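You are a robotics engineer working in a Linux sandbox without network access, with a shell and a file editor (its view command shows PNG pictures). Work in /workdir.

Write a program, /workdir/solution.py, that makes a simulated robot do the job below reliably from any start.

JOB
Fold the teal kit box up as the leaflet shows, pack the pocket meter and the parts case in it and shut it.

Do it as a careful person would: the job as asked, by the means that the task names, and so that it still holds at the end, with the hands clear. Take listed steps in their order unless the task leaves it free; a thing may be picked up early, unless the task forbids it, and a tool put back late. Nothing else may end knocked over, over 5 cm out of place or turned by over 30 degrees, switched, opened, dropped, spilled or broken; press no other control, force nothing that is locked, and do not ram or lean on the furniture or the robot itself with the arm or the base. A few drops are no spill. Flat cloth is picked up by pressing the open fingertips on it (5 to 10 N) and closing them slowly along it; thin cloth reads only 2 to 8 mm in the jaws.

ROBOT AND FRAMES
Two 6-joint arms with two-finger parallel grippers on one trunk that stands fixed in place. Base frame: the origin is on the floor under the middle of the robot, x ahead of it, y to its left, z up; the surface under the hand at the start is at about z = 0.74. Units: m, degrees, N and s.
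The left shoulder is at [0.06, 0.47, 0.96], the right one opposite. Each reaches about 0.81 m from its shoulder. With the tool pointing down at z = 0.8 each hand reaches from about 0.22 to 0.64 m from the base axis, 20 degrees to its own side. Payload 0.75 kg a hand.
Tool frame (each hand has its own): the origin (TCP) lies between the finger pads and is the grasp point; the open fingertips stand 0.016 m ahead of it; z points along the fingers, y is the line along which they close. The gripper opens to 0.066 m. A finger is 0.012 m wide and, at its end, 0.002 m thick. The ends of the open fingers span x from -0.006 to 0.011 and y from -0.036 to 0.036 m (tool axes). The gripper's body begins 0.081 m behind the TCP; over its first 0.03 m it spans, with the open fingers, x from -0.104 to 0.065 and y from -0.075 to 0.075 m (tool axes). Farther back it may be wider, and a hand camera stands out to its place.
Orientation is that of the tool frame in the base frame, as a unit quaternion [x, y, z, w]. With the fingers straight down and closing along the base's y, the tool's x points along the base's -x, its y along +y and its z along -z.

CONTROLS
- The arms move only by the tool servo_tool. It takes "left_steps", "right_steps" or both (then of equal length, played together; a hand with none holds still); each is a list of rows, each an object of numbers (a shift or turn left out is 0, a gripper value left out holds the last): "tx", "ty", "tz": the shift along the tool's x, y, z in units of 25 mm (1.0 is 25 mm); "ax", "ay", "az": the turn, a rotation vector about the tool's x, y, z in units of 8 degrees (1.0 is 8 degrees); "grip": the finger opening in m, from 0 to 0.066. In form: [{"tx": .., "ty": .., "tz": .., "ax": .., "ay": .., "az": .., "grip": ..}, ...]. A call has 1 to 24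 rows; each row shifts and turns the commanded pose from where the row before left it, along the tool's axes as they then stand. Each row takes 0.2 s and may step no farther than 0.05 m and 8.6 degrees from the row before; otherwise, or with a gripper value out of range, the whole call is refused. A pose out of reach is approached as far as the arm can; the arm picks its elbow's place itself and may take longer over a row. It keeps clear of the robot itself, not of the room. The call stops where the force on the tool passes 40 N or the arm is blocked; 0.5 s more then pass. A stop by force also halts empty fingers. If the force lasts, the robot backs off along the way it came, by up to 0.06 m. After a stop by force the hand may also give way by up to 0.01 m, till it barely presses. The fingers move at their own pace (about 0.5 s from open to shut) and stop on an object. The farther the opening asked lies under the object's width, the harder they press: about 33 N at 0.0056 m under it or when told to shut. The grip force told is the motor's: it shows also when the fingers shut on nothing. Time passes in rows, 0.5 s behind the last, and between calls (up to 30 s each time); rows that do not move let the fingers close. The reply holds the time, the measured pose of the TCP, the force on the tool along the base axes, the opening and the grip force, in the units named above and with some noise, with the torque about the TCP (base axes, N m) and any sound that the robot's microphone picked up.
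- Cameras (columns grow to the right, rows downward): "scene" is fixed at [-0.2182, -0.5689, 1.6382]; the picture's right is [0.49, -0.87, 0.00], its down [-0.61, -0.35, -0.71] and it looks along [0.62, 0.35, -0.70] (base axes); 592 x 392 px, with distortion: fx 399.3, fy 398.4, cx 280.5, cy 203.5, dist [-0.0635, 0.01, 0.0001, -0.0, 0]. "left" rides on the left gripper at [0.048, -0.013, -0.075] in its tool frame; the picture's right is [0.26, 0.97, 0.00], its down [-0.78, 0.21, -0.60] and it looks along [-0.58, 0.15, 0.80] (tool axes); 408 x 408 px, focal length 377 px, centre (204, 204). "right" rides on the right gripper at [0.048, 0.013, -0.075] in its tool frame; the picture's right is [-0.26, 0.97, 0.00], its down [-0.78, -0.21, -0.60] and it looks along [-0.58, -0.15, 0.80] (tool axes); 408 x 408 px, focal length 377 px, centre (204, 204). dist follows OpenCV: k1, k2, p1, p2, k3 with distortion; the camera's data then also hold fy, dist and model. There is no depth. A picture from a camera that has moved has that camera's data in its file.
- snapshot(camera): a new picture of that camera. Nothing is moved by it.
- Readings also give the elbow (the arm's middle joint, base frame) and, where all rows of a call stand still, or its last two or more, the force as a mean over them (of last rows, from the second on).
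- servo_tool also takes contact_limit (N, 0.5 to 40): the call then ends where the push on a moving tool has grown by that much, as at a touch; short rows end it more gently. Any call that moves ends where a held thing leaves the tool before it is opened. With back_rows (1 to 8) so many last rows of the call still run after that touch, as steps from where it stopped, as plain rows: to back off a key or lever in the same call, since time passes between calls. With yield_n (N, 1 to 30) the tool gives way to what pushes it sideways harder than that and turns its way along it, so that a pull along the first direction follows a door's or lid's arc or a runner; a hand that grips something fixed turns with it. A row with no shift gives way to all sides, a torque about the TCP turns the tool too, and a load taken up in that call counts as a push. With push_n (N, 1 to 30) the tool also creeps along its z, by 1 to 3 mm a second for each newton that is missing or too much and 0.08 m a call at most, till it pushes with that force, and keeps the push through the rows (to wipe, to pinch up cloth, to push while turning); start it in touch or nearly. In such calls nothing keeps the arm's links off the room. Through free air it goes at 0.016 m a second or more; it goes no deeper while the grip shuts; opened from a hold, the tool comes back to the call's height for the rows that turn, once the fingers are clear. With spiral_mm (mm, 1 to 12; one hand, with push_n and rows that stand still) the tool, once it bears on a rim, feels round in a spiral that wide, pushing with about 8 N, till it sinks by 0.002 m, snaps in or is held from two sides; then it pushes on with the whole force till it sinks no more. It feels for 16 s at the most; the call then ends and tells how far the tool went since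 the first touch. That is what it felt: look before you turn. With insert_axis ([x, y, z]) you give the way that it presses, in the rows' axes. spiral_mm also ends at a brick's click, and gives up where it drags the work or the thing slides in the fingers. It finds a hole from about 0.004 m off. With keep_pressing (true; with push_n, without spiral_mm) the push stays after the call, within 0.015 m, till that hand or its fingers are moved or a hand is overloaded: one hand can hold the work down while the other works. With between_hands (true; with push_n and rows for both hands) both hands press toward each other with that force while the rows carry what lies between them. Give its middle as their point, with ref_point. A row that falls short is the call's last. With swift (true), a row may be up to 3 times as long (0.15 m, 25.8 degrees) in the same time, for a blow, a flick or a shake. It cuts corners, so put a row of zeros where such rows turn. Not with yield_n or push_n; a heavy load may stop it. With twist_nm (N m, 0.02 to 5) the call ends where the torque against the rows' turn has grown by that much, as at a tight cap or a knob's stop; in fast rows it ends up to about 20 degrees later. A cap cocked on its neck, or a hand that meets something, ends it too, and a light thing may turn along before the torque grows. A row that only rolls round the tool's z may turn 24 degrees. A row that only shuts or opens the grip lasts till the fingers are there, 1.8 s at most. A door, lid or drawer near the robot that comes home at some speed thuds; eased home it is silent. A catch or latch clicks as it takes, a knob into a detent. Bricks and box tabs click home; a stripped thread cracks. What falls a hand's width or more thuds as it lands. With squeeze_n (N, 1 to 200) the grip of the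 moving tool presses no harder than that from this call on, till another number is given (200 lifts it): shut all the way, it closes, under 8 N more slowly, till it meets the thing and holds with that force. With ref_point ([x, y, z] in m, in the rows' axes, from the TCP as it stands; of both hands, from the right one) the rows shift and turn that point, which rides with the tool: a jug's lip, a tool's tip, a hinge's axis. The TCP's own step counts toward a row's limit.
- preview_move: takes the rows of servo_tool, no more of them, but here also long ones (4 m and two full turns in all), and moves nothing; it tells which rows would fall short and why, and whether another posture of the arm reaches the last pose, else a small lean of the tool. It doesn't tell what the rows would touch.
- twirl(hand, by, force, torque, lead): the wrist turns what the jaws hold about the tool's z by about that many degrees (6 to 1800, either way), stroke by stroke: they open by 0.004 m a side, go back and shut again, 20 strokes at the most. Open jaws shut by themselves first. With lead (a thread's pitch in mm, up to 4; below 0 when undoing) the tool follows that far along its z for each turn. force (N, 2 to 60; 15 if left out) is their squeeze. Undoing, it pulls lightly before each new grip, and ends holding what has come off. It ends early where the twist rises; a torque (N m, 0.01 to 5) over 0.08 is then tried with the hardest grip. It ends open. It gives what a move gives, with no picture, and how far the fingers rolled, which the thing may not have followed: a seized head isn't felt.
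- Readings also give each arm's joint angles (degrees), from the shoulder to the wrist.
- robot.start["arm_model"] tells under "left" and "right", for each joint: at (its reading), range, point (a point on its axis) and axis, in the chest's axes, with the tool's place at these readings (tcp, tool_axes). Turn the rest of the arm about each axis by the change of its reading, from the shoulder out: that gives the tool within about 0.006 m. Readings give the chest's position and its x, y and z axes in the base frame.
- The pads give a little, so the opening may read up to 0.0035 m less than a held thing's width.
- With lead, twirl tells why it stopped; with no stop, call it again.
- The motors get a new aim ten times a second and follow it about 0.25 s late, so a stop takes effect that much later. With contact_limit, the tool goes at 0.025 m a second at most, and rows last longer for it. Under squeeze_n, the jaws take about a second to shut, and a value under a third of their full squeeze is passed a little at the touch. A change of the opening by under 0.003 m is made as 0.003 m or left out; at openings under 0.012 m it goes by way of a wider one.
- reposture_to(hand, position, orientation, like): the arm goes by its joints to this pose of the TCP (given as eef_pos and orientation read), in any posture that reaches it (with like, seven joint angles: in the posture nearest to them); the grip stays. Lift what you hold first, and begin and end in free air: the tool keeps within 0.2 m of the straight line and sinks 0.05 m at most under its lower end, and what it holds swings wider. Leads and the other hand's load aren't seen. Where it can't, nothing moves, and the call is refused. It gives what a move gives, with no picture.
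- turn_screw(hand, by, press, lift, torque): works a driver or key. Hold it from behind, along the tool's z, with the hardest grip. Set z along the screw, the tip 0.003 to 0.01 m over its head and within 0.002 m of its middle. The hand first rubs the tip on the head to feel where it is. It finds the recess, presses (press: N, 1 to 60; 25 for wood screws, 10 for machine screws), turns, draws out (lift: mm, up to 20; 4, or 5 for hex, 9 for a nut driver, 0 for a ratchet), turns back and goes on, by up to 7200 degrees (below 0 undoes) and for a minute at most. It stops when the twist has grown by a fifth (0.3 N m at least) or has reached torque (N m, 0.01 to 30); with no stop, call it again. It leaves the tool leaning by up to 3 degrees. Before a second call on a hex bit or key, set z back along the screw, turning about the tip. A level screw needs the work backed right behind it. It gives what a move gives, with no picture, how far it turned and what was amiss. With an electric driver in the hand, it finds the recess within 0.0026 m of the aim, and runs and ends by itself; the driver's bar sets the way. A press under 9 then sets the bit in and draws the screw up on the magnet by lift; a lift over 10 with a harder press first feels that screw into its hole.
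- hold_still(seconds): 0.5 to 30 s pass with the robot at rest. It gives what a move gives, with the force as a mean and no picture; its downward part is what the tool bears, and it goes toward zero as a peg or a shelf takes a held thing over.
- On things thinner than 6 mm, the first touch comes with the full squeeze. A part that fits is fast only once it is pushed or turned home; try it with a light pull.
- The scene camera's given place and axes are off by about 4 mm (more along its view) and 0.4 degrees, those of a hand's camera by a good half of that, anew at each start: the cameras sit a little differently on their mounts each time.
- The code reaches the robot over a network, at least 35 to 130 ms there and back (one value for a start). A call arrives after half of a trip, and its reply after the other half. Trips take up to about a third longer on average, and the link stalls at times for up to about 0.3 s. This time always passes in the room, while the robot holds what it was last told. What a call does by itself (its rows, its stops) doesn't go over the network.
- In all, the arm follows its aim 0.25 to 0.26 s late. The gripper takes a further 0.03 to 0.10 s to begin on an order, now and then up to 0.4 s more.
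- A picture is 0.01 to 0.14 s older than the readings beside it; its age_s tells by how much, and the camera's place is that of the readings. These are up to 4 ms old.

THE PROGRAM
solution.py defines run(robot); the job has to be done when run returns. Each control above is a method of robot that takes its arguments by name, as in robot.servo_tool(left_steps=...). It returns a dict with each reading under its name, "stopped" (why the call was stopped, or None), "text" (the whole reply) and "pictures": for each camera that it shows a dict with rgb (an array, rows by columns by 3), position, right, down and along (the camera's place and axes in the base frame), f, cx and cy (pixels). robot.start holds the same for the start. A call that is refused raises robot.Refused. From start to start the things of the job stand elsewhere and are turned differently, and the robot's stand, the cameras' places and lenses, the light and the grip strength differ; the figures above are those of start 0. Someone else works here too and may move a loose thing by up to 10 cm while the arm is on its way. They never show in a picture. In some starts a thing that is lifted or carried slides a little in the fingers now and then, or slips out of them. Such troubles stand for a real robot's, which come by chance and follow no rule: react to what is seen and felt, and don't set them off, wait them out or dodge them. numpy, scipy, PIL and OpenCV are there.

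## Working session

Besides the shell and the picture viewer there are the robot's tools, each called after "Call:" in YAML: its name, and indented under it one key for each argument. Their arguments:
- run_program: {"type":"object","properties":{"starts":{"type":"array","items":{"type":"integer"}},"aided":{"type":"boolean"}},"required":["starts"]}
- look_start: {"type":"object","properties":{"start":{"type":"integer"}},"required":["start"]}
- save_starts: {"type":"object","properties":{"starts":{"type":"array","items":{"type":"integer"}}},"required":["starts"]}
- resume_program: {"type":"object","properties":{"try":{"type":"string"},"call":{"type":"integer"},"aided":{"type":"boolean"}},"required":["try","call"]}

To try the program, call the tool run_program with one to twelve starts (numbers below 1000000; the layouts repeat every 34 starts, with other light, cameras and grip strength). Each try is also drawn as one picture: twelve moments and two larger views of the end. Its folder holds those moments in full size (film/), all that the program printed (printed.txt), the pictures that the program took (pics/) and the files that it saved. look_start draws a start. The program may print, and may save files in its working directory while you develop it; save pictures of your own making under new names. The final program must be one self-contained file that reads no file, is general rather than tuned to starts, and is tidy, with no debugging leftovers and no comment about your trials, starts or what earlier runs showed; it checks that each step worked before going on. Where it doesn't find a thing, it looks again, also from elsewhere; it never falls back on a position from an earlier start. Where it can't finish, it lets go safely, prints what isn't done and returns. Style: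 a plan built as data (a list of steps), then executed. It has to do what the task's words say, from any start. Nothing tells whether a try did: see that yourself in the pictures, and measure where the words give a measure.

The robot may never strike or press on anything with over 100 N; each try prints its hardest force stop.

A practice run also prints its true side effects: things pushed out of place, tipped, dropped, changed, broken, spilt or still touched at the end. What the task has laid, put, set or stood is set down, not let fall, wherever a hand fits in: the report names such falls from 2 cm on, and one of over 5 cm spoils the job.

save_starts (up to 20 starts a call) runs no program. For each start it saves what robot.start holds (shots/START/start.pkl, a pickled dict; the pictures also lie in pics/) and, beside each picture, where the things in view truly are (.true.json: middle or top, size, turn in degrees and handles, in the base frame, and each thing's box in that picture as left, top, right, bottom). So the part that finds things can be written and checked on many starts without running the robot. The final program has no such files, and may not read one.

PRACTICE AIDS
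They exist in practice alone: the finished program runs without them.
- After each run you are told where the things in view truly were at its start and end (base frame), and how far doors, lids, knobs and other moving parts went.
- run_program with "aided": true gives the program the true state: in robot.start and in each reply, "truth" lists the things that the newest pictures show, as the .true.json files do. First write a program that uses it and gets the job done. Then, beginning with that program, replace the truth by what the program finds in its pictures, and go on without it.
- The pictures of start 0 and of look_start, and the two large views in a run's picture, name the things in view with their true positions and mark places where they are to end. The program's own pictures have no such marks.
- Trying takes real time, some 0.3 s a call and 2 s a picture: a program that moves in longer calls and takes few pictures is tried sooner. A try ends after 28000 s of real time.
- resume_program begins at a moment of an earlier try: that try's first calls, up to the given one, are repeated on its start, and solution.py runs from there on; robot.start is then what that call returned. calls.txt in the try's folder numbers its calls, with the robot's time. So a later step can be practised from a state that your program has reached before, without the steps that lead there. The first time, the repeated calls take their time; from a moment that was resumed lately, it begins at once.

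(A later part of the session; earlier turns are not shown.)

```bash
cd /workdir; cat src/i_pack.py src/j_plan.py; cat dev/debug.py
```

```text
# ---------------------------------------------------------------- handling the items

GRIP_HEIGHT = 0.0055
LANE = np.mgrid[0.27:0.441:0.017, -0.53:0.421:0.019].reshape(2, -1).T       # where the hands work low down


def carry(bot, name, pose, floor, height):
    """Take an item by its long sides, bring it to an x, y and yaw at some height and set it down on a floor."""
    start = bot.items[name]
    hand = 'left' if start[1] > 0 else 'right'
    if pose[1] * SIDE[hand] < -0.15:
        hand = OTHER[hand]
    arm, options = bot.arms[hand], []
    for tilt in (0, 15, -15, 28, -28):
        for half_turn in (-180, 0, 180):
            options += either_way_round([Way(np.r_[start[:2], TABLE + GRIP_HEIGHT], tool(start[2] + 90, tilt), OPEN),
                                         Way(np.r_[pose[:2], TABLE + GRIP_HEIGHT + floor], tool(pose[2] + 90 + half_turn, tilt), 0.046)])
    take, put = bot.choose(hand, options, thin=1, jump=200, first=0.0002)
    bot.fly(hand, shifted(take, UP * 0.07))
    if not lies_at(bot.snapshot(hand), name, start):
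        raise Trouble(f'the {name} is no longer where it was seen')
    bot.sink(hand, take)
    take = take._replace(grip=put.grip)
    bot.run(hand, [take] * 4)
    try:
        outline = item_points(name, start)[:16]
        arm.load = np.c_[(outline - take.tip) @ take.axes, np.full(16, 0.004)]
        for move in (lambda: bot.move(hand, shifted(take, UP * height)), lambda: bot.fly(hand, shifted(put, UP * (height - floor))),
                     lambda: bot.sink(hand, shifted(put, UP * 0.007))):
            if not 0.047 < arm.width < 0.056:
                raise Trouble(f'the {name} is not in the fingers')
            move()
        bot.move(hand, shifted(put, UP * -0.0005), 0.004)
    finally:
        arm.load = None
    bot.items[name] = np.array(pose)
    bot.run(hand, [put._replace(grip=0.058)] * 3)
    bot.rise(hand, height + 0.02)


def swept(card, poses):
    """Points of the table that the card passes over on its way through poses."""
    points = []
    for pose in poses:
        for card in sweep(card, pose, 0.03):
            points += [card.points(EDGE_PANEL[::2], EDGE_POINT[::2]), card.points(FACE_PANEL[::3], FACE_POINT[::3])]
    return np.concatenate(points)[:, :2]


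def room_of(name, pose, tree):
    return tree.query(item_points(name, pose)[:16, :2])[0].min()


def keep_out(bot, poses, lane):
    return cKDTree(np.r_[swept(bot.card, poses), LANE[:len(LANE) * lane]])


def in_the_way(bot, name, poses, lane):
    return 0 if room_of(name, bot.items[name], keep_out(bot, poses, lane)) > 0.02 else 3


def park(bot, name, poses, lane):
    """Put an item on a bare spot of the bench that the blank and the hands do not need."""
    side = np.sign(bot.items[name][1])
    hand = 'left' if side > 0 else 'right'
    bot.home(OTHER[hand])
    picture = bot.view(hand, np.array([0.44, 0.39 * side, TABLE]), -10 * side, 12, 0.4)
    bare = ((np.hypot(picture.green, picture.blue) < 0.14) & (picture.clear > 0)).astype(np.float32)
    now, later = keep_out(bot, poses, lane), keep_out(bot, PLACES, True)
    own, other = (cKDTree(item_points(n, bot.items[n])[:16, :2]) for n in sorted(ITEMS, key=lambda n: n != name))

    def merit(pose):
        points = np.concatenate([item_points(name, pose, margin)[:16] for margin in (-0.015, 0.008)])
        free = (sample(bare, picture.project(points), 0) > 0.5) | (own.query(points[:, :2])[0] < 0.035)
        return (3 * min(room_of(name, pose, now), 0.032) + min(room_of(name, pose, later), 0.035) + 0.1 * free.mean()
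                + 3 * min(room_of(name, pose, other), 0.03) - 0.02 * np.hypot(pose[0] - 0.45, pose[1] - 0.35 * side)
                - (gap_to_leaflet(np.c_[points, np.full(len(points), 0.04)]) < 0))

    spots = [(x, y * side, yaw) for x in np.arange(0.28, 0.545, 0.02) for y in np.arange(0.3, 0.55, 0.015) for yaw in (0, 90)]
    carry(bot, name, max(spots, key=merit), 0, 0.045)


def place_in_box(bot, name):
    """An item's x and y in the box frame, and its turn from lying lengthwise."""
    pose = bot.items[name]
    return np.r_[(np.r_[pose[:2], TABLE] - bot.card.centre) @ bot.card.axes[:, :2] * 1000, (pose[2] - bot.card.yaw) % 180 - 90]


def off_berth(bot, name, y):
    return max(abs(place_in_box(bot, name) - (0, y, 0)) / (20, 7, 8))


def pack(bot, name, y):
    carry(bot, name, (*bot.card.at(0, y)[:2], bot.card.yaw + 90), 0.003, 0.075)


# ---------------------------------------------------------------- the plan
# A step: what to look at, how far its goal is missed (up to 1 is good), the action and how often to try it,
# where the blank has to lie for that and which hand holds it down.

Step = namedtuple('Step', 'text look miss act tries place hold', defaults=(4, None, None))
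NEAR_PLACE, FAR_PLACE, LAST_PLACE = PLACES = [(0.396, 0.1, 0), (0.358, 0.1, 0), (0.372, 0.02, 0)]
BERTHS = {'pocket meter': 28, 'parts case': -39}                # Y in the box


def does(function, *arguments):
    return lambda bot: function(bot, *arguments)


def seeing(view, *scans):
    return does(Worker.look, view, scans)


def scan(name, low, high, step=5):
    return [{name: angle} for angle in np.arange(low, high + 1, step)]


def at_least(measure, least, slack):
    """A goal that is met at least, and will do up to slack under it."""
    return lambda bot: 1 + (least - measure(bot.card)) / slack


def bent(name, least, slack):
    return at_least(lambda card: card[name], least, slack)


def front_roll(card):
    return min(card['wall top'] + card['inner wall'], 2 * card['front wall'])


def off_place(bot, pose):
    return max(abs(bot.card.state[:3] - pose) / (0.01, 0.02, 3))


SEEING_ITEM = {name: does(Worker.look_for, name) for name in ITEMS}


def clearing_steps(poses, lane):
    return [Step(f'put the {name} out of the way', SEEING_ITEM[name],
                 does(in_the_way, name, poses, lane), does(park, name, poses, lane)) for name in ITEMS]


def placing_step(place):
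    return Step('slide the blank within reach', seeing(View('left', (0, 30, 0), -90, 20, 0.36)),
                does(off_place, place), does(drag, place), 6)


def side_steps(side, place):
    name, hold = side_name(side), Hold('right', (-20 * side, -15, 3), 85 + 7 * side, 45, 0, 20)
    look = seeing(View('left', (side * 100, 70, 10), -90 - side * 100, 30 - 5 * side, 0.26),
                  scan(name, 0, 110), *(scan(ear_name(side, end), -40, 20) for end in (FRONT, BACK)))
    return [Step(f'prise up the {name}', look, bent(name, 9, 2), does(prise_side, side), 8, place, hold),
            Step(f'raise the {name}', look, bent(name, 83.5, 3), does(raise_side, side), 4, place, hold)]


def ear_steps(hold, view, end):
    look = seeing(view, *(scan(ear_name(side, end), -42, 120, 6) for side in (FAR, NEAR)))
    return [Step(f'fold in the {ear_name(side, end)}', look, bent(ear_name(side, end), 85, 4),
                 does(fold_ear, view.hand, side, end), 4, LAST_PLACE, hold) for side in (FAR, NEAR)]


def front_steps():
    held = LAST_PLACE, Hold('right', (0, -30, 3), 88, 40, 0, 17)
    look = seeing(View('left', (0, 120, 15), -30, 35, 0.28),
                  [{'front wall': wall, 'wall top': roll / 2, 'inner wall': roll / 2}
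                   for wall in (0, 3, 6, 10, 15, 20, 30, 40, 50, 60, 70, 80, 90) for roll in (0, 8, 16, 30, 50, 70, 90, 120, 150, 180)])
    return [Step('prise up the front', look, at_least(lambda card: edge_height(card, 'inner wall', 189), 8, 2), prise_front, 8, *held),
            Step('roll the front over the ears', look, at_least(front_roll, 160, 5), roll_front, 4, *held),
            Step('lock the front', look, lambda bot: 0 if bot.presses and bot.clicks >= 2 else 3, lock_front)]


def lid_scan(slopes):
    return [{'back wall': slope * share, 'lid': slope * (1 - share)} for slope in slopes for share in (0.1, 0.4, 0.7, 1)]


def lid_steps():
    held = LAST_PLACE, Hold('left', (0, 28, 3), -90, 12, OPEN, 12)
    edge = seeing(View('right', (0, -250, 20), 90, 35, 0.33), lid_scan((0, 2, 4, 7, 10, 15, 20, 27, 35, 42, 50, 60)))
    whole = seeing(View('right', (0, -215, 65), 90, 20, 0.3), lid_scan(range(0, 60, 5)),
                   *(scan(wing_name(side), -20, 110) for side in (FAR, NEAR)), scan('flap', -30, 110))
    return [Step('prise up the lid', edge, at_least(lambda card: edge_height(card, 'flap', -339), 8, 2), prise_lid, 8, *held),
            Step('raise the lid', whole, at_least(lambda card: edge_height(card, 'lid', -299), 85, 20), raise_lid, 4, *held),
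            *(Step(f'fold in the {wing_name(side)}', whole, bent(wing_name(side), 84, 4), does(fold_wing, side), 4, *held)
              for side in (FAR, NEAR)),
            Step('fold in the flap', whole, bent('flap', 77, 4), fold_flap, 4, *held)]


def packing_step(name, y):
    def look(bot):
        bot.look(View('left', (0, 0, 20), -70, 20, 0.34))
        bot.look_for(name)

    return Step(f'pack the {name}', look, does(off_berth, name, y), does(pack, name, y), 6)


def shutting_step():
    look = seeing(View('right', (0, -70, 50), 35, 30, 0.4),
                  [{'back wall': wall, 'lid': lid} for wall in (0, 10, 20, 35, 50, 60, 70, 80, 90) for lid in range(0, 91, 10)])
    shut = at_least(lambda card: min(card['back wall'] + card['lid'] - 90, card['back wall'] + 3), 86, 2)
    return Step('shut the lid', look, shut, shut_lid, 5)


PLAN = [Step('find the blank', Worker.survey, lambda bot: 3 * (not bot.calibrated), lambda bot: None, 2),
        *(Step(f'find the {name}', SEEING_ITEM[name], lambda bot: 0, None, 2) for name in reversed(ITEMS)),
        *clearing_steps([NEAR_PLACE], False),
        placing_step(NEAR_PLACE),
        *clearing_steps(PLACES, True),
        *side_steps(NEAR, NEAR_PLACE),
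        placing_step(FAR_PLACE),
        *side_steps(FAR, FAR_PLACE),
        placing_step(LAST_PLACE),
        *ear_steps(Hold('right', (0, -200, 3), 60, 15, OPEN, 10), View('left', (0, 100, 20), -90, 25, 0.3), FRONT),
        *ear_steps(Hold('left', (0, 165, 3), -60, 15, OPEN, 10), View('right', (0, -100, 20), 90, 25, 0.3), BACK),
        *front_steps(),
        *lid_steps(),
        *(packing_step(name, y) for name, y in BERTHS.items()),
        shutting_step()]


def perform(bot, step):
    """Look, and slide, pin or act, until the step's goal is seen; tell whether it was."""
    tries = 0
    for _ in range(step.tries + 7):
        try:
            if step.look not in bot.seen:
                step.look(bot)
                bot.seen.add(step.look)
            miss = step.miss(bot)
            if miss <= 1 or tries == step.tries:
                return miss <= 2
            bot.seen.clear()
            if step.place and off_place(bot, step.place) > 2.5:
                drag(bot, step.place)
            elif not pinned(bot, step.hold):
                pin(bot, step.hold)
            else:
                tries += 1
                step.act(bot)
        except (Trouble, bot.robot.Refused) as trouble:
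            print(f'{step.text}: {trouble}')
            bot.seen.clear()
            bot.withdraw()
    return False


def run(robot):
    bot = Worker(robot)
    for index, step in enumerate(PLAN):
        if not perform(bot, step):
            print('Not done:', '; '.join(step.text for step in PLAN[index:]))
            break
    else:
        print('The box is folded, packed and shut.')
    for hand in HANDS:
        try:
            bot.release(hand)
            bot.home(hand)
        except (Trouble, robot.Refused) as trouble:
            print(f'the {hand} hand stays where it is: {trouble}')


# ================================================================ DEV LAYER
import pickle, os, sys, time, traceback, builtins
np.set_printoptions(precision=3, suppress=True, linewidth=200)
OUT = open('out.txt', 'w'); VERB = open('verb.txt', 'w'); LOOKS = []; STATES = []; G = {}
OPT = eval(open('/workdir/dev/opt.txt').read()) if os.path.exists('/workdir/dev/opt.txt') else {}
def say(*a): builtins.print(*a, file=OUT, flush=True); builtins.print(*a, file=VERB, flush=True)
def print(*a): say('   !!', ' '.join(map(str, a))[:130])
TN = {'far side': 'left side', 'near side': 'right side', 'far wing': 'left lid wing', 'near wing': 'right lid wing', 'flap': 'lid flap'}
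for s_, t_ in (('far', 'left'), ('near', 'right')):
    for e_ in ('front', 'back'): TN[f'{s_} {e_} ear'] = f'{t_} {e_} ear'
SHORT = {n: ''.join(w[0] for w in n.split()) for n in NAMES[1:] if not n.startswith('tab')}; SHORT.update({'lid': 'lid', 'flap': 'fl', 'far wing': 'fwg', 'near wing': 'nwg'})
fm = lambda v, k=1000, d=1: '[%s]' % ' '.join('%.*f' % (d, x) for x in np.asarray(v, float) * k)
class Proxy:
    def __init__(s, robot):
        s.r = robot; s.start = robot.start; s.Refused = robot.Refused; s.n = 0; s.truth = {}; s.fresh = set(); s.t = robot.start['t']; s.note(robot.start)
    def note(s, r):
        s.t = r.get('t', s.t)
        if 'truth' in r: s.fresh = set()
        for t in r.get('truth', []): n = t['name'].replace('teal kit box ', ''); s.truth[n] = t; s.fresh.add(n)
        if 'left_eef_pos' in r: s.last = r
        extra = [l for l in r['text'].split('\n') if not l.startswith(('left_', 'right_', 'chest', 't:', 'taken')) and 'joints allow' not in l and 'stops so far' not in l]
        if extra and s.n: say('   >>', f'#{s.n}', ' / '.join(extra)[:150])
    def __getattr__(s, name):
        f = getattr(s.r, name)
        def call(**kw):
            r = f(**kw); s.n += 1; s.note(r)
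            if name == 'snapshot': s.data = r['pictures'][kw['camera']]
            return r
        return call
    def angles(s): return {n: s.truth[TN.get(n, n)]['now'] for n in SHORT if TN.get(n, n) in s.fresh}
    def box(s):
        t = s.truth.get('teal kit box')
        return None if t is None else np.r_[t['centre'][:2], (t['yaw'] + 360) % 360 - 180]
def compare(bot):
    p = bot.robot; b = p.box(); a = p.angles(); c = bot.card
    o = 'pose %s %.1f' % (fm(c.state[:2], d=0), c.yaw)
    if b is not None: o += ' err %s %.1f' % (fm(c.state[:2] - b[:2]), c.yaw - b[2])
    return o + ' ' + ' '.join('%s=%.0f' % (SHORT[n], c[n]) + ('/%.0f' % a[n] if n in a and abs(a[n] - c[n]) > 1.5 else '' if n in a else '?') for n in SHORT if abs(c[n]) > 2.5 or abs(a.get(n, 0)) > 2.5)
_play = Mover.play
def play(self, paths, *a, **kw):
    try: _play(self, paths, *a, **kw)
    finally:
        p = self.robot; caller = [f.name for f in traceback.extract_stack()[:-1] if f.name not in ('run', 'play', '<lambda>', 'wrapped')][-2:]
        for h, ways in paths.items():
            arm = self.arms[h]; B = self.card.axes
            builtins.print(f'#{p.n} {p.t:.0f}s {"/".join(caller)} {h[0]} tip', fm((arm.tip - self.card.centre) @ B), 'err', fm((arm.tip - ways[-1].tip) @ B), 'F', fm(np.array(p.last[h + '_contact_force']) @ B, 1, 0),
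                           'w%.1f' % (arm.width * 1000), 'q', fm(arm.q, 1, 0), '|', p.box(), ' '.join('%s=%.0f' % (SHORT[n], v) for n, v in p.angles().items() if abs(v) > 1.5), file=VERB, flush=True)
Mover.play = play
_track = track
def track(picture, error, card, scans):
    t = time.process_time(); s = _track(picture, error, card, scans); p = G['bot'].robot
    LOOKS.append(dict(kind='track', n=p.n, step=G['step'], data=p.data, hand=picture.hand, q=picture.q, error=error, card=card.state, scans=scans, result=s.card.state, box=p.box(), angles=p.angles()))
    G['seen'] = '#%d %.2f' % (p.n, s.share)
    if not s.share > 0.79: say('   poor track', G['seen'])
    return s
_look = Worker.look
def look(self, view, scans=()): _look(self, view, scans); say('   look', G.get('seen', ''), compare(self))
_snapshot = Worker.snapshot
def snapshot(self, hand=None):
    pic = _snapshot(self, hand); p = self.robot
    LOOKS.append(dict(kind='snap', n=p.n, step=G['step'], data=p.data, hand=hand, q=pic.q, error=hand and self.arms[hand].error, card=self.card.state, box=p.box(), angles=p.angles(), truth=dict(p.truth)))
    return pic
Worker.snapshot = snapshot
_calibrate = calibrate
def calibrate(views, card, mounts):
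    r = _calibrate(views, card, mounts); say('   calibrate', len(views), fm(r[2], 1)); return r
_survey = Worker.survey
def survey(self):
    _survey(self); say('   survey', compare(self))
    for h, arm in self.arms.items(): say('     ', h, fm(arm.error[:6], 1), fm(arm.error[6:12]), fm(arm.error[12:], 1))
_look_for = Worker.look_for
def look_for(self, name):
    _look_for(self, name); t = self.robot.truth.get(name); e = self.items[name]
    say('   found', name, f'#{self.robot.n}', fm(e[:2], d=0), '%.0f' % e[2], *(() if t is None else ('err', fm(e[:2] - t['centre'][:2]), '%.0f' % ((e[2] - t['yaw'] + 90) % 180 - 90), 'z', t['centre'][2], 'tilt', t.get('tilt'))))
def swap(f):
    for old, new in ((_look, look), (_look_for, look_for), (_survey, survey)):
        if f is old: return new
        for cell in getattr(f, '__closure__', None) or ():
            if cell.cell_contents is old: cell.cell_contents = new
    return f
Worker.look, Worker.look_for, Worker.survey = look, look_for, survey
_fly = Mover.route
def route(self, hand, goal):
    r = _fly(self, hand, goal)
    if r[0] < -0.004: builtins.print('   tight route', hand, round(r[0] * 1000), file=VERB)
    return r
Mover.route = route
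def state(bot): return dict(arms={h: dict(vars(a), hold=a.hold and tuple(a.hold)) for h, a in bot.arms.items()}, card=bot.card.state, items=dict(bot.items), clicks=bot.clicks, presses=bot.presses, unsure=set(bot.unsure), calibrated=bot.calibrated, mounts={h: tuple(m) for h, m in bot.mounts.items()})
def mark(bot, what):
    STATES.append(pickle.dumps(dict(index=G['index'], n=bot.robot.n, t=bot.robot.t, what=what, truth=bot.robot.truth, **state(bot))))
class Done(BaseException): pass
_perform = perform
def perform(bot, step):
    G['index'] = i = PLAN.index(step); G['step'] = step.text; G['bot'] = bot
    if i < G.get('from', 0): return True
    if i > OPT.get('until', 99): raise Done
    if G.pop('load', None):
        st = G['st']; bot.card = Card(st['card']); bot.items = st['items']; bot.clicks = st['clicks']; bot.presses = st.get('presses', 0); bot.unsure = st['unsure']; bot.calibrated = st['calibrated']; bot.mounts = {h: Camera(*m) for h, m in st['mounts'].items()}
        for h, a in bot.arms.items(): vars(a).update(st['arms'][h]); a.hold = a.hold and Hold(*a.hold)
        bot.robot.n = st['n']; bot.robot.truth = {**st['truth'], **bot.robot.truth}
    say(f'{i} #{bot.robot.n} {bot.robot.t:.0f}s {step.text}'); mark(bot, 'start')
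    def act(bot): say(f'   act #{bot.robot.n}'); mark(bot, 'act'); step.act(bot)
    return _perform(bot, step._replace(look=swap(step.look), act=act))
_run = run
def run(robot):
    if robot.start['t'] > 0:
        k = int(os.getcwd().split('start')[-1]); G['st'] = st = pickle.load(open(f'/workdir/dev/resume{k}.pkl', 'rb')); G['from'] = OPT.get('from', st['index']); G['load'] = True
        global Picture
        _init = Worker.__init__
        def init(self, robot): Mover.__init__(self, robot); self.seen = set()
        Worker.__init__ = init
    p = Proxy(robot); t = time.time()
    try: _run(p)
    except Done: pass
    except Exception: say(traceback.format_exc())
    finally:
        say(f'end #{p.n} {p.t:.0f}s real {time.time() - t:.0f}s cpu {time.process_time():.0f}s')
        pickle.dump(LOOKS, open('looks.pkl', 'wb')); pickle.dump(STATES, open('states.pkl', 'wb'))
```

```bash
cd /workdir; cat src/d_eyes.py src/e_find.py
```

```text
# ---------------------------------------------------------------- pictures
# A hand's error: 6 joint offsets, a shift of the whole arm, and the shift and turn of its camera's mount.

ERROR_SIGMA = np.r_[0.8, 0.7, 0.7, 2.5, 1.5, 3.0, [0.002] * 3, [0.0004] * 3, [0.3] * 3]
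MOUNT = slice(9, 12)
SLACK_SIGMA = np.r_[[0.0007] * 3, [0.2] * 3]        # what the error model leaves open in one posture
TEAL_CHROMA = 0.31
# Outlines (x, z in mm) of the finger beside the camera and of the one opposite.
FINGERS = {1: np.array([(-2.7, -8), (-0.6, 15.0), (9.4, 14.6), (16.5, -5)]),
           -1: np.array([(-6.2, -8), (-1.2, 15.8), (8.7, 15.9), (15.3, -5)])}
Camera = namedtuple('Camera', 'eye axes')
Matches = namedtuple('Matches', 'samples lift pixels normals')


def true_tool(hand, q, error):
    """Where the fingers' ends really are at these readings, and the tool's axes."""
    chain = forward(hand, q + error[:6])
    return chain.tcp + error[6:9] + chain.axes @ TIP, chain.axes


def camera_of(data):
    axes = Rotation.from_matrix(np.array([data['right'], data['down'], data['along']]).T).as_matrix()
    return Camera(np.array(data['position'], float), axes)


def sample(image, pixels, outside=np.nan, order=1):
    return map_coordinates(image, [pixels[..., 1], pixels[..., 0]], order=order, cval=outside, output=float)


def steepest_fall(image, pixels, normals, reach):
    """The place along each normal where the image falls most, and by how much."""
    steps = np.arange(-reach - 1, reach + 1.1, 0.5)
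    profile = sample(image, pixels[:, None] + normals[:, None] * steps[:, None])
    fall, steps = np.nan_to_num(profile[:, :-4] - profile[:, 4:]), steps[2:-2]
    best = np.clip((fall * (1 - 0.4 * (steps / reach) ** 2)).argmax(1), 1, len(steps) - 2)
    before, peak, after = (fall[np.arange(len(best)), best + k] for k in (-1, 0, 1))
    offset = steps[best] + 0.25 * np.clip((before - after) / np.minimum(before - 2 * peak + after, -1e-6), -2, 2)
    return pixels + normals * offset[:, None], peak


def chroma(rgb):
    """Green against red, and blue against green."""
    red, green, blue = np.moveaxis(rgb, -1, 0)
    return (green - red) / (green + red + 10), (blue - green) / (blue + green + 10)


class Picture:
    """A white-balanced picture as maps of the job's colours, with its camera."""

    def __init__(self, data, hand=None, q=None):
        self.hand, self.q = hand, q
        self.focal = np.array([data['f'], data.get('fy', data['f'])])
        self.middle = np.array([data['cx'], data['cy']]) - 0.5
        self.distortion = data.get('dist', (0, 0))[:2]
        self.camera = camera_of(data)
        rgb = cv2.GaussianBlur(data['rgb'].astype(np.float32), (0, 0), 0.6) + 0.5
        if hand:
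            chain = forward(hand, q)
            self.mount = Camera((self.camera.eye - chain.tcp) @ chain.axes - TIP, chain.axes.T @ self.camera.axes)
            grey = rgb[110:135, -30:] if hand == 'right' else rgb[110:135, :30]         # the black finger
            dark = 1.7 * np.median(grey)
        else:
            grey, dark = rgb, 0.45 * np.median(rgb)
        white = np.median(grey / grey[..., 1:2], axis=(0, 1))
        neutral = (np.hypot(*chroma(rgb / white)) < 0.12) & (rgb.mean(2) > dark) & (rgb.max(2) < 250)
        if neutral.sum() > 8000:
            white = np.median(rgb[neutral] / rgb[neutral][:, 1:2], axis=0)
        self.rgb = rgb / white
        self.light = self.rgb.max(2) / dark
        self.green, self.blue = chroma(self.rgb)
        self.teal = self.green / TEAL_CHROMA
        is_teal = np.clip(2.5 * self.teal - 0.75, 0, 1) * (abs(self.blue - 0.02) < 0.1)
        shade = 0.56 * np.median(self.light[is_teal > 0.9]) if (is_teal > 0.9).sum() > 3000 else 1
        black = ((self.light < max(1, shade)) & (self.teal < 0.45)).astype(np.uint8)
        width = 15 if hand else 7           # narrower dark strips are cut edges and their shadows
        robot = black & cv2.dilate(cv2.erode(black, np.ones((width, width))), np.ones((3 * width, 3 * width)))
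        self.clear = 1 - cv2.dilate(robot, np.ones((9, 9) if hand else (3, 3)))
        self.votes = (is_teal - 0.5) * self.clear

    def placed(self, error, slack=np.zeros(6)):
        """The hand's camera, given that hand's error."""
        tip, axes = true_tool(self.hand, self.q, error)
        axes = turn(slack[3:]) @ axes @ turn(error[12:])
        return Camera(tip + slack[:3] + axes @ (self.mount.eye + error[MOUNT]), axes @ self.mount.axes)

    def project(self, points, camera=None):
        eye, axes = camera or self.camera
        local = (points - eye) @ axes
        flat = local[..., :2] / np.maximum(local[..., 2:], 1e-3)
        square = np.minimum((flat ** 2).sum(-1, keepdims=True), 2)
        return flat * (1 + self.distortion[0] * square + self.distortion[1] * square ** 2) * self.focal + self.middle

    def sights(self, spacing):
        """Lines of sight, in the camera's axes, through a grid of pixels, and their votes for teal."""
        pixels = np.mgrid[4:self.votes.shape[1]:spacing, 4:self.votes.shape[0]:spacing].reshape(2, -1).T
        return np.c_[(pixels - self.middle) / self.focal, np.ones(len(pixels))], self.votes[pixels[:, 1], pixels[:, 0]]

    def from_above(self, image, xs, ys, z):
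        """A map of the picture laid out on a level plane, with rows along x and columns along y."""
        grid = np.stack([*np.meshgrid(xs, ys, indexing='ij'), np.full((len(xs), len(ys)), z)], -1)
        return sample(image, self.project(grid), 0)

    def normals(self, points, outward, along, camera):
        """Pixels of edge points and the edge's outward normals in the picture."""
        pixels = self.project(points, camera)
        tangent = unit(self.project(points + along * 0.001, camera) - pixels + 1e-9)
        normal = self.project(points + outward * 0.001, camera) - pixels
        return pixels, unit(normal - tangent * (normal * tangent).sum(1)[:, None] + 1e-9)

    def edges(self, card, camera, reach):
        """The card's edges in view: their matches within reach, and which of them were found."""
        samples, lift = card.visible_edges(camera.eye)
        panels, outward = EDGE_PANEL[samples], EDGE_NORMAL[samples]
        pixels, normals = self.normals(card.points(panels, EDGE_POINT[samples], lift), card.vectors(panels, outward),
                                       card.vectors(panels, outward[:, ::-1] * (1, -1)), camera)
        shown = sample(self.clear, pixels, 0, 0) > 0
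        pixels, fall = steepest_fall(self.teal, pixels[shown], normals[shown], reach)
        found = (fall > 0.22) & (sample(self.clear, pixels, 0, 0) > 0)
        return Matches(samples[shown], lift[shown], pixels, normals[shown]), found

    def misfit(self, card, camera, matches):
        points = card.points(EDGE_PANEL[matches.samples], EDGE_POINT[matches.samples], matches.lift)
        return ((self.project(points, camera) - matches.pixels) * matches.normals).sum(1)

    def mount_shift(self, width):
        """The shift of the camera on its mount, from where the picture shows the open fingers."""
        points, outward, along = [], [], []
        for side, outline in FINGERS.items():
            for start, end in zip(outline, outline[1:]):
                way = unit(end - start)
                for x, z in np.linspace(start + way, end - way, 12) / 1000:
                    points.append((x, -side * SIDE[self.hand] * width / 2, z))
                    along.append((way[0], 0, way[1]))
                    outward.append((-way[1], 0, way[0]))
        points, shift = np.array(points) - TIP, np.zeros(3)
        darkness = -np.clip(self.light, 0, 1.6)

        def camera(moved):
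            return Camera(self.mount.eye + moved, self.mount.axes)

        for reach in (32, 20, 10, 5, 3):
            pixels, normals = self.normals(points, np.array(outward), np.array(along), camera(shift))
            pixels, fall = steepest_fall(darkness, pixels, normals, reach)
            shift = solve(lambda s: ((self.project(points, camera(s)) - pixels) * normals).sum(1)[fall > 0.2],
                          shift, np.zeros(3), np.full(3, 0.003), reach / 4)
        return shift


# ---------------------------------------------------------------- finding things

Item = namedtuple('Item', 'half_size radius colour')
ITEMS = {'pocket meter': Item(np.array([0.026, 0.049]), 0.005, lambda p: (p.blue < -0.25) & (abs(p.green) < 0.17)),
         'parts case': Item(np.array([0.0255, 0.0465]), 0.002, lambda p: (p.blue > 0.14) & (p.green < -0.07))}
ITEM_HEIGHT = 0.017
Sighting = namedtuple('Sighting', 'card share')         # the share of the card's edges in view that were found


def only(matches, chosen):
    return Matches(*(field[chosen] for field in matches))


def hanging_on(names):
    """Which panels move when these creases bend."""
    moved = set(names)
    for name, panel in PANELS.items():
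        if panel.parent in moved:
            moved.add(name)
    return np.array([name in moved for name in NAMES])


def silhouette(card, eye):
    """Points that must look teal from the eye and points just around them that must not, with their signs."""
    faces = card.visible_faces(eye)[0][::3]
    samples, lift = card.visible_edges(eye)
    ring = card.points(EDGE_PANEL[samples], EDGE_POINT[samples] + EDGE_NORMAL[samples] * 12, lift)[::2]
    ring = ring[np.isinf(card.behind(eye, ring, -1))]
    return np.r_[faces, ring], np.r_[np.ones(len(faces)), -np.ones(len(ring))]


def search_card(card, pictures, span, yaw_span, step):
    """The card moved to where its silhouette fits the pictures best, and the share of points that agree."""
    shifts = np.mgrid[-span:span + 1e-6:step, -span:span + 1e-6:step, 0:1].reshape(3, -1).T
    yaws = np.arange(-yaw_span, yaw_span + 1e-6, step * 300)
    scores, count = np.zeros((len(yaws), len(shifts))), 0
    for picture in pictures:
        points, signs = silhouette(card, picture.camera.eye)
        count += len(signs)
        for i, yaw in enumerate(yaws):
            moved = (points - card.centre) @ rot_z(yaw).T + card.centre + shifts[:, None]
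            scores[i] += sample(picture.votes, picture.project(moved), 0, 0) @ signs
    i, k = np.unravel_index(scores.argmax(), scores.shape)
    return card.placed(card.state[:3] + (*shifts[k, :2], yaws[i])), 2 * scores[i, k] / max(count, 1)


def register(picture, card):
    """Matches of the card's edges in a picture whose camera may be some degrees off, or None."""
    eye, axes = picture.camera
    sights, votes = picture.sights(14)
    origin = (eye - card.at(0, 0, 3)) @ card.axes * 1000

    def covered(swivel):
        rays = sights @ (card.axes.T @ axes @ turn(swivel)).T
        return votes @ on_blank(origin[:2] - rays[:, :2] * origin[2] / np.minimum(rays[:, 2:], -0.01))

    shift = np.r_[0, 0, 0, max(np.mgrid[-9:9.1:1.5, -9:9.1:1.5, -9:9.1:3].reshape(3, -1).T, key=covered)]

    def camera(x):
        return Camera(eye + x[:3], axes @ turn(x[3:]))

    for reach in (16, 12, 8, 5, 3, 2):
        matches, found = picture.edges(card, camera(shift), reach)
        matches = only(matches, found)
        shift = solve(lambda x: picture.misfit(card, camera(x), matches), shift, np.zeros(6),
                      np.r_[[0.02] * 3, [6] * 3], reach / 4)
    return matches if found.sum() > max(50, 0.6 * len(found)) else None


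def calibrate(views, card, mounts):
    """Both hands' errors and the card's place from (picture, matches) pairs, and each picture's misfit (up to 1 is good)."""
    size = len(ERROR_SIGMA)
    errors = np.zeros((2, size))
    errors[:, MOUNT] = [mounts[hand] for hand in HANDS]
    mean = np.r_[card.state[:3], errors.ravel(), np.zeros(6 * len(views))]
    sigma = np.r_[0.02, 0.02, 3, ERROR_SIGMA, ERROR_SIGMA, np.tile(SLACK_SIGMA, len(views))]

    def unpack(x):
        return card.placed(x[:3]), dict(zip(HANDS, x[3:3 + 2 * size].reshape(2, -1))), x[3 + 2 * size:].reshape(-1, 6)

    def misfits(x):
        placed, errors, slacks = unpack(x)
        return [picture.misfit(placed, picture.placed(errors[picture.hand], slack), matches)
                for (picture, matches), slack in zip(views, slacks)]

    x = mean
    for scale in (20, 5, 1.5, 1):
        x = solve(lambda x: np.concatenate(misfits(x)), x, mean, sigma, scale, 1)
    placed, errors, slacks = unpack(x)
    return placed, errors, np.array([max(np.median(abs(misfit)) / 0.6, max(abs(slack / SLACK_SIGMA)) / 4)
                                     for misfit, slack in zip(misfits(x), slacks)])


def fit_card(picture, error, card, sigma, reaches, ignore=None):
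    """The card's state fitted to the edges in a hand's picture; the picture's camera is refined with it."""
    size = len(card.state)
    x = mean = np.r_[card.state, np.zeros(6)]
    for reach in reaches:
        matches, found = picture.edges(Card(x[:size]), picture.placed(error, x[size:]), reach)
        if ignore is not None:
            kept = ~ignore[EDGE_PANEL[matches.samples]]
            matches, found = only(matches, kept), found[kept]
        good = only(matches, found)
        x = solve(lambda x: picture.misfit(Card(x[:size]), picture.placed(error, x[size:]), good),
                  x, mean, np.r_[sigma, SLACK_SIGMA], max(1, reach / 4), 1)
    card, picture.camera = Card(x[:size]), picture.placed(error, x[size:])
    found &= abs(picture.misfit(card, picture.camera, matches)) < 1.5
    return Sighting(card, found.sum() / max(len(found), 75))


def likeness(picture, card, ignore):
    """How well the card explains the picture: by the edges that are found and by the teal that it covers."""
    matches, found = picture.edges(card, picture.camera, 3)
    (eye, axes), (sights, votes) = picture.camera, picture.sights(11)
    covered = np.isfinite(card.behind(eye, eye + sights @ axes.T, -1))
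    return (found - 0.5)[~ignore[EDGE_PANEL[matches.samples]]].sum() + 1.5 * votes @ covered


def track(picture, error, card, scans):
    """The card in a hand's picture.  Each scan lists alternative angles of some creases that may have moved."""
    def fit(start, loose, reaches, ignore=None, others=0.0):
        creases = [8 if name in loose else 0 if name == 'base' or name.startswith('tab') else others for name in NAMES]
        return fit_card(picture, error, start, np.r_[0.01, 0.01, 3, creases], reaches, ignore)

    moving = [{name for angles in scan for name in angles} for scan in scans]
    card = fit(card, (), (16, 10, 6), hanging_on(set().union(*moving))).card
    for k, scan in enumerate(scans):
        later = hanging_on(set().union(*moving[k + 1:]))
        likely = sorted((card.bent(angles) for angles in scan), key=lambda c: -likeness(picture, c, later))[:3]
        fits = []
        for start in [card] + likely:
            fitted = fit(start, moving[k], (9, 5, 3), later).card
            fits.append((likeness(picture, fitted, later) + 5 * (start is card), fitted))
        card = max(fits, key=lambda entry: entry[0])[1]
    return fit(card, set().union(*moving), (6, 4, 3, 2), others=1.5)


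def item_blobs(picture, name):
    """Patches of an item's colour on the table, the most alike in size first: their poses and outlines."""
    xs, ys = np.arange(0.15, 0.75, 0.002), np.arange(-0.7, 0.7, 0.002)
    colour = (ITEMS[name].colour(picture) & (picture.light > 0.7)).astype(np.float32)
    mask = (picture.from_above(colour, xs, ys, TABLE + ITEM_HEIGHT) > 0.3).astype(np.uint8)
    blobs = []
    for contour in cv2.findContours(cv2.dilate(mask, np.ones((5, 5))), cv2.RETR_EXTERNAL, cv2.CHAIN_APPROX_NONE)[0]:
        corners = cv2.boxPoints(cv2.minAreaRect(contour))[:, ::-1] * 0.002 + (xs[0], ys[0])
        short, long = sorted(np.diff(corners[:3], axis=0), key=np.linalg.norm)
        size = np.linalg.norm([short, long], axis=1) - 0.008
        if size[1] > 0.03:
            pose = np.r_[corners.mean(0), np.degrees(np.arctan2(-long[0], long[1]))]
            blobs.append((abs(size - 2 * ITEMS[name].half_size).sum(), pose, corners))
    return [blob[1:] for blob in sorted(blobs, key=lambda blob: blob[0])]


def item_points(name, pose, margin=0.0):
    """Points round an item's rounded corners, at its foot and at its top."""
    half, radius, _ = ITEMS[name]
    ways = polar(np.arange(11.25, 360, 22.5)).T
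    outline = (np.sign(ways) * (half - radius) + ways * (radius + margin)) @ rot_z(pose[2])[:2, :2].T + pose[:2]
    return np.array([(*point, TABLE + z) for z in (0.004, ITEM_HEIGHT) for point in outline])


def item_pixels(picture, name):
    rows, columns = np.nonzero(cv2.medianBlur((ITEMS[name].colour(picture) & (picture.light > 0.7)).astype(np.uint8), 3))
    return np.c_[columns, rows]


def lies_at(picture, name, pose):
    """Whether the patches of an item's colour round a pose, which may be partly out of view, keep to its outline."""
    ways = polar(np.arange(0, 360, 10))
    spread = item_pixels(picture, name) @ ways
    inside, near = ((spread <= (picture.project(item_points(name, pose, margin)) @ ways).max(0)).all(1).sum()
                    for margin in (0.005, 0.03))
    return inside > max(300, 0.9 * near)


def fit_item(picture, name):
    """An item's x, y and yaw (of its short side) if the picture shows all of it, else None."""
    ways = polar(np.arange(0, 360, 10))
    coloured = item_pixels(picture, name)
    for pose, corners in item_blobs(picture, name)[:3]:
        border = picture.project(np.c_[corners, np.full(4, TABLE + ITEM_HEIGHT)])
        starts, _, normals = sides_of(border)
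        own = coloured[((starts * normals).sum(1) - coloured @ normals.T).min(1) > 0]
        if len(own) < 100:
            continue
        extent = (own @ ways).max(0) + 0.5

        def misfit(x):
            return (picture.project(item_points(name, x)) @ ways).max(0) - extent

        pose = solve(misfit, pose, pose, np.array([0.02, 0.02, 20]), 2, 4)
        if np.percentile(abs(misfit(pose)), 80) * np.linalg.norm(picture.camera.eye - (*pose[:2], TABLE)) / picture.focal[0] < 0.0035:
            return pose
    return None
```

```bash
cd /workdir; ./o 057 5 | cut -c1-190 | sed -n 1,110p
```

```text
== /workdir/runs/057_start5
0 #0 0s find the blank
   calibrate 11 [0.3 0.6 0.5 0.4 0.5 0.5 0.4 0.4 0.5 0.4 0.3]
   survey pose [341 -4] -16.9 err [-1.4 2.3] 0.1 
      left [-0.2 0.5 -0.7 1.9 2.6 4.0] [0.3 -1.4 -0.0 0.5 0.1 0.0] [0.1 0.1 0.0]
      right [0.7 -0.2 0.0 0.2 -0.8 1.7] [-0.2 1.2 -0.5 0.5 0.2 -1.2] [-0.0 -0.3 0.0]
1 #36 102s find the parts case
   found parts case #39 [432 -350] -90 err [2.4 4.1] 0 z 0.748 tilt 0
2 #39 107s find the pocket meter
   found pocket meter #43 [457 329] -87 err [-4.9 2.6] 1 z 0.748 tilt 0
3 #43 116s put the pocket meter out of the way
   act #43
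   found pocket meter #59 [521 374] 0 err [-6.0 3.4] 0 z 0.748 tilt 0
4 #59 140s put the parts case out of the way
   found parts case #62 [433 -349] -90 err [2.6 4.6] 0 z 0.748 tilt 0
5 #62 146s slide the blank within reach
   look #65 0.98 pose [341 -4] -16.9 err [-1.3 2.4] 0.1 
   act #65
   look #81 0.97 pose [398 100] -1.4 err [-2.7 3.1] 0.6 
6 #81 193s put the pocket meter out of the way
   found pocket meter #83 [521 375] 0 err [-5.8 3.5] 0 z 0.748 tilt 0
7 #83 195s put the parts case out of the way
   found parts case #86 [432 -349] -90 err [2.4 4.6] 0 z 0.748 tilt 0
   act #86
   found parts case #102 [501 -361] 0 err [2.3 5.6] 0 z 0.748 tilt 0
8 #102 225s prise up the near side
   look #105 0.92 pose [398 99] -1.4 err [-3.4 2.2] 0.6 
   >> #109 stopped in row 3 (right hand): the force on the tool changed by as much as was asked; the commanded pose now lies on the row's line, as far along as t
   !! prise up the near side: the move was stopped: stopped in row 3 (right hand): the force on the tool changed by as much as was asked
   look #114 0.92 pose [398 100] -1.3 err [-3.1 2.6] 0.7 
   >> #118 stopped in row 2 (right hand): the force on the tool changed by as much as was asked; the commanded pose now lies on the row's line, as far along as t
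   !! prise up the near side: the move was stopped: stopped in row 2 (right hand): the force on the tool changed by as much as was asked
   look #123 0.90 pose [398 99] -1.3 err [-3.3 2.3] 0.7 
   look #130 0.98 pose [397 98] -1.2 err [-3.5 2.9] 0.8 
   act #130
   look #138 0.94 pose [396 96] -1.8 err [-3.0 2.8] 0.2 fs=3/0 ns=9
9 #138 314s raise the near side
   act #138
   look #146 0.98 pose [404 93] -3.6 err [0.5 2.4] 0.4 ns=83
   act #146
   look #154 0.98 pose [404 94] -4.1 err [-0.5 2.9] 0.9 ns=91 nfe=-29 nbe=1/-29
10 #154 410s slide the blank within reach
   look #156 0.95 pose [403 94] -4.1 err [-2.2 2.5] 0.9 ns=92 nfe=-30 nbe=1/-29
   act #157
   look #172 0.91 pose [356 105] -0.9 err [-2.5 2.6] 0.1 ns=92 nfe=-30 nbe=0/-29
11 #172 452s prise up the far side
   look #174 0.97 pose [357 104] -0.9 err [-1.1 2.0] 0.1 ns=92 nfe=-31
   >> #178 stopped in row 2 (right hand): the force on the tool changed by as much as was asked; the commanded pose now lies on the row's line, as far along as t
   !! prise up the far side: the move was stopped: stopped in row 2 (right hand): the force on the tool changed by as much as was asked;
   look #183 0.98 pose [356 104] -0.9 err [-1.8 2.4] 0.1 ns=92 nfe=-31
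   look #190 0.99 pose [356 104] -0.9 err [-1.5 2.5] 0.1 ns=92 nfe=-31 nbe=0/-29
   act #190
   look #198 0.97 pose [355 103] 0.2 err [-1.2 2.5] 0.2 fs=9 ns=92 nfe=-31 nbe=0/-29
12 #198 520s raise the far side
   act #198
   look #207 0.98 pose [353 103] 0.3 err [-3.0 1.6] 0.3 fs=87 ffe=-13 fbe=-0/-13 ns=92 nfe=-31/-29 nbe=0/-29
13 #207 573s slide the blank within reach
   look #209 0.96 pose [353 103] 0.4 err [-2.7 1.9] 0.4 fs=88 ffe=-13 fbe=-0/-13 ns=92 nfe=-31/-29 nbe=0/-29
   act #210
   look #226 0.88 pose [376 19] -0.1 err [-1.3 2.9] 0.9 fs=84 ffe=-14 ns=91 nfe=-31/-29 nbe=0/-29
14 #226 618s fold in the far front ear
   look #228 0.81 pose [375 19] 0.0 err [-2.0 2.6] 1.0 fs=83 ffe=-13 ns=92 nfe=-30 nbe=0/-29
   look #235 0.92 pose [375 18] 0.1 err [-1.9 2.1] 1.1 fs=83 ffe=-13 fbe=-0/-13 ns=92 nfe=-30? nbe=0/-29
   act #235
   look #244 0.91 pose [375 18] -0.0 err [-2.3 2.1] 1.0 fs=83 ffe=90 fbe=-0/-13 ns=92 nfe=-30? nbe=0/-29
15 #244 668s fold in the near front ear
   act #244
   >> #246 left hand out of reach, approached as far as the arm can: row 2 (row 2: joint 6 at its end (1 is at the shoulder); short by 0.004 m and 3.0 degrees)
   look #254 0.88 pose [376 18] -0.1 err [-1.3 2.6] 0.9 fs=83 ffe=90 fbe=-1/-13 ns=92 nfe=92? nbe=0/-29
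16 #254 702s fold in the far back ear
   look #258 0.93 pose [375 19] -0.3 err [-1.9 4.4] 0.7 fs=83 ffe=90? fbe=-14 ns=92 nfe=92? nbe=-30
   look #265 0.95 pose [373 21] -0.5 err [-2.7 3.7] 0.5 fs=83 ffe=90 fbe=-13 ns=92 nfe=93 nbe=-30
   act #265
   look #274 0.94 pose [374 21] -0.0 err [-2.5 4.0] 1.0 fs=83 ffe=90 fbe=89 ns=92 nfe=93 nbe=-30
17 #274 764s fold in the near back ear
   act #274
   look #284 0.97 pose [374 22] 0.2 err [-2.2 3.8] 0.2 fs=83 ffe=90 fbe=90 ns=93 nfe=93 nbe=91
18 #284 798s prise up the front
   look #288 0.97 pose [374 20] 0.2 err [-1.9 2.4] 0.2 fs=83 ffe=90 fbe=90? ns=92 nfe=92 nbe=91
   look #295 0.93 pose [375 19] 0.5 err [-1.4 2.1] 0.5 fs=83 ffe=90 fbe=90 ns=92 nfe=92 nbe=91
   act #295
   look #303 0.95 pose [373 17] 0.6 err [-2.4 2.5] 0.6 fs=83 ffe=90 fbe=90 ns=91 nfe=92 nbe=91
   act #303
   look #311 0.94 pose [374 16] 0.9 err [-2.4 2.9] 0.9 fw=12 fs=83 ffe=90 fbe=90 ns=91 nfe=92 nbe=91
19 #311 856s roll the front over the ears
   act #311
   >> #316 stopped in row 3 (left hand): the held thing left the tool; the commanded pose is now the measured one
   !! roll the front over the ears: the inner wall has not gone down over the ears
   look #325 0.96 pose [372 12] 1.0 err [-1.9 1.6] 0.0 fw=52 wt=51/56 iw=59/57 fs=86/88 ffe=90 fbe=90? ns=92 nfe=92/90 nbe=91?
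   look #332 0.96 pose [374 11] 1.3 err [-0.6 1.1] 0.3 fw=51 wt=52/56 iw=61/57 fs=88 ffe=90 fbe=90/87 ns=91 nfe=92/90 nbe=91/89
   act #332
   >> #336 stopped in row 3 (left hand): the held thing left the tool; the commanded pose is now the measured one
   !! roll the front over the ears: the inner wall has not gone down over the ears
   >> #339 stopped in row 15 (left hand): the force on the tool passed its limit at 40 N (the readings are from after the stop); the commanded pose is now the me
   !! the left hand could not draw back: the move was stopped: stopped in row 15 (left hand): the force on the tool passed its limit at 
   look #345 0.93 pose [371 8] 3.8 err [-0.9 0.9] 0.8 fw=49 wt=49/44 iw=56/62 fs=89 ffe=90 fbe=89? ns=90 nfe=91/89 nbe=91/89
   look #352 0.94 pose [371 8] 4.0 err [-0.7 1.4] 1.0 fw=49 wt=49/44 iw=57/62 fs=89 ffe=90 fbe=89/87 ns=91 nfe=91/89 nbe=91/89
   act #352
   >> #355 stopped in row 12 (left hand): the force on the tool passed its limit at 40 N (the readings are from after the stop); the commanded pose is now the me
   !! roll the front over the ears: the move was stopped: stopped in row 12 (left hand): the force on the tool passed its limit at 40 N 
   look #362 0.93 pose [372 4] 3.9 err [-1.7 2.0] 0.9 fw=51 wt=50/45 iw=56/59 fs=86/83 ffe=90 fbe=89? ns=89 nfe=91 nbe=91/85
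   look #369 0.93 pose [373 3] 4.0 err [-0.7 1.3] 1.0 fw=51 wt=51/45 iw=54/59 fs=85/83 ffe=90 fbe=89/84 ns=89 nfe=91 nbe=91/85
   act #369
   >> #374 stopped in row 2 (right hand): the force on the tool passed its limit at 40 N (the readings are from after the stop); the commanded pose is now the me
   !! roll the front over the ears: the move was stopped: stopped in row 2 (right hand): the force on the tool passed its limit at 40 N 
   >> #375 stopped in row 14 (left hand): the force on the tool passed its limit at 40 N (the readings are from after the stop); the commanded pose is now the me
   !! the left hand could not draw back: the move was stopped: stopped in row 14 (left hand): the force on the tool passed its limit at 
   look #381 0.94 pose [375 -1] 4.6 err [-0.4 0.1] 0.6 fw=49 wt=50/44 iw=55/62 fs=88 ffe=90 fbe=88? ns=89 nfe=91 nbe=91/85
   !! Not done: roll the front over the ears; lock the front; prise up the lid; raise the lid; fold in the far wing; fold in the near wi
end #382 1036s real 1318s cpu 90s
```

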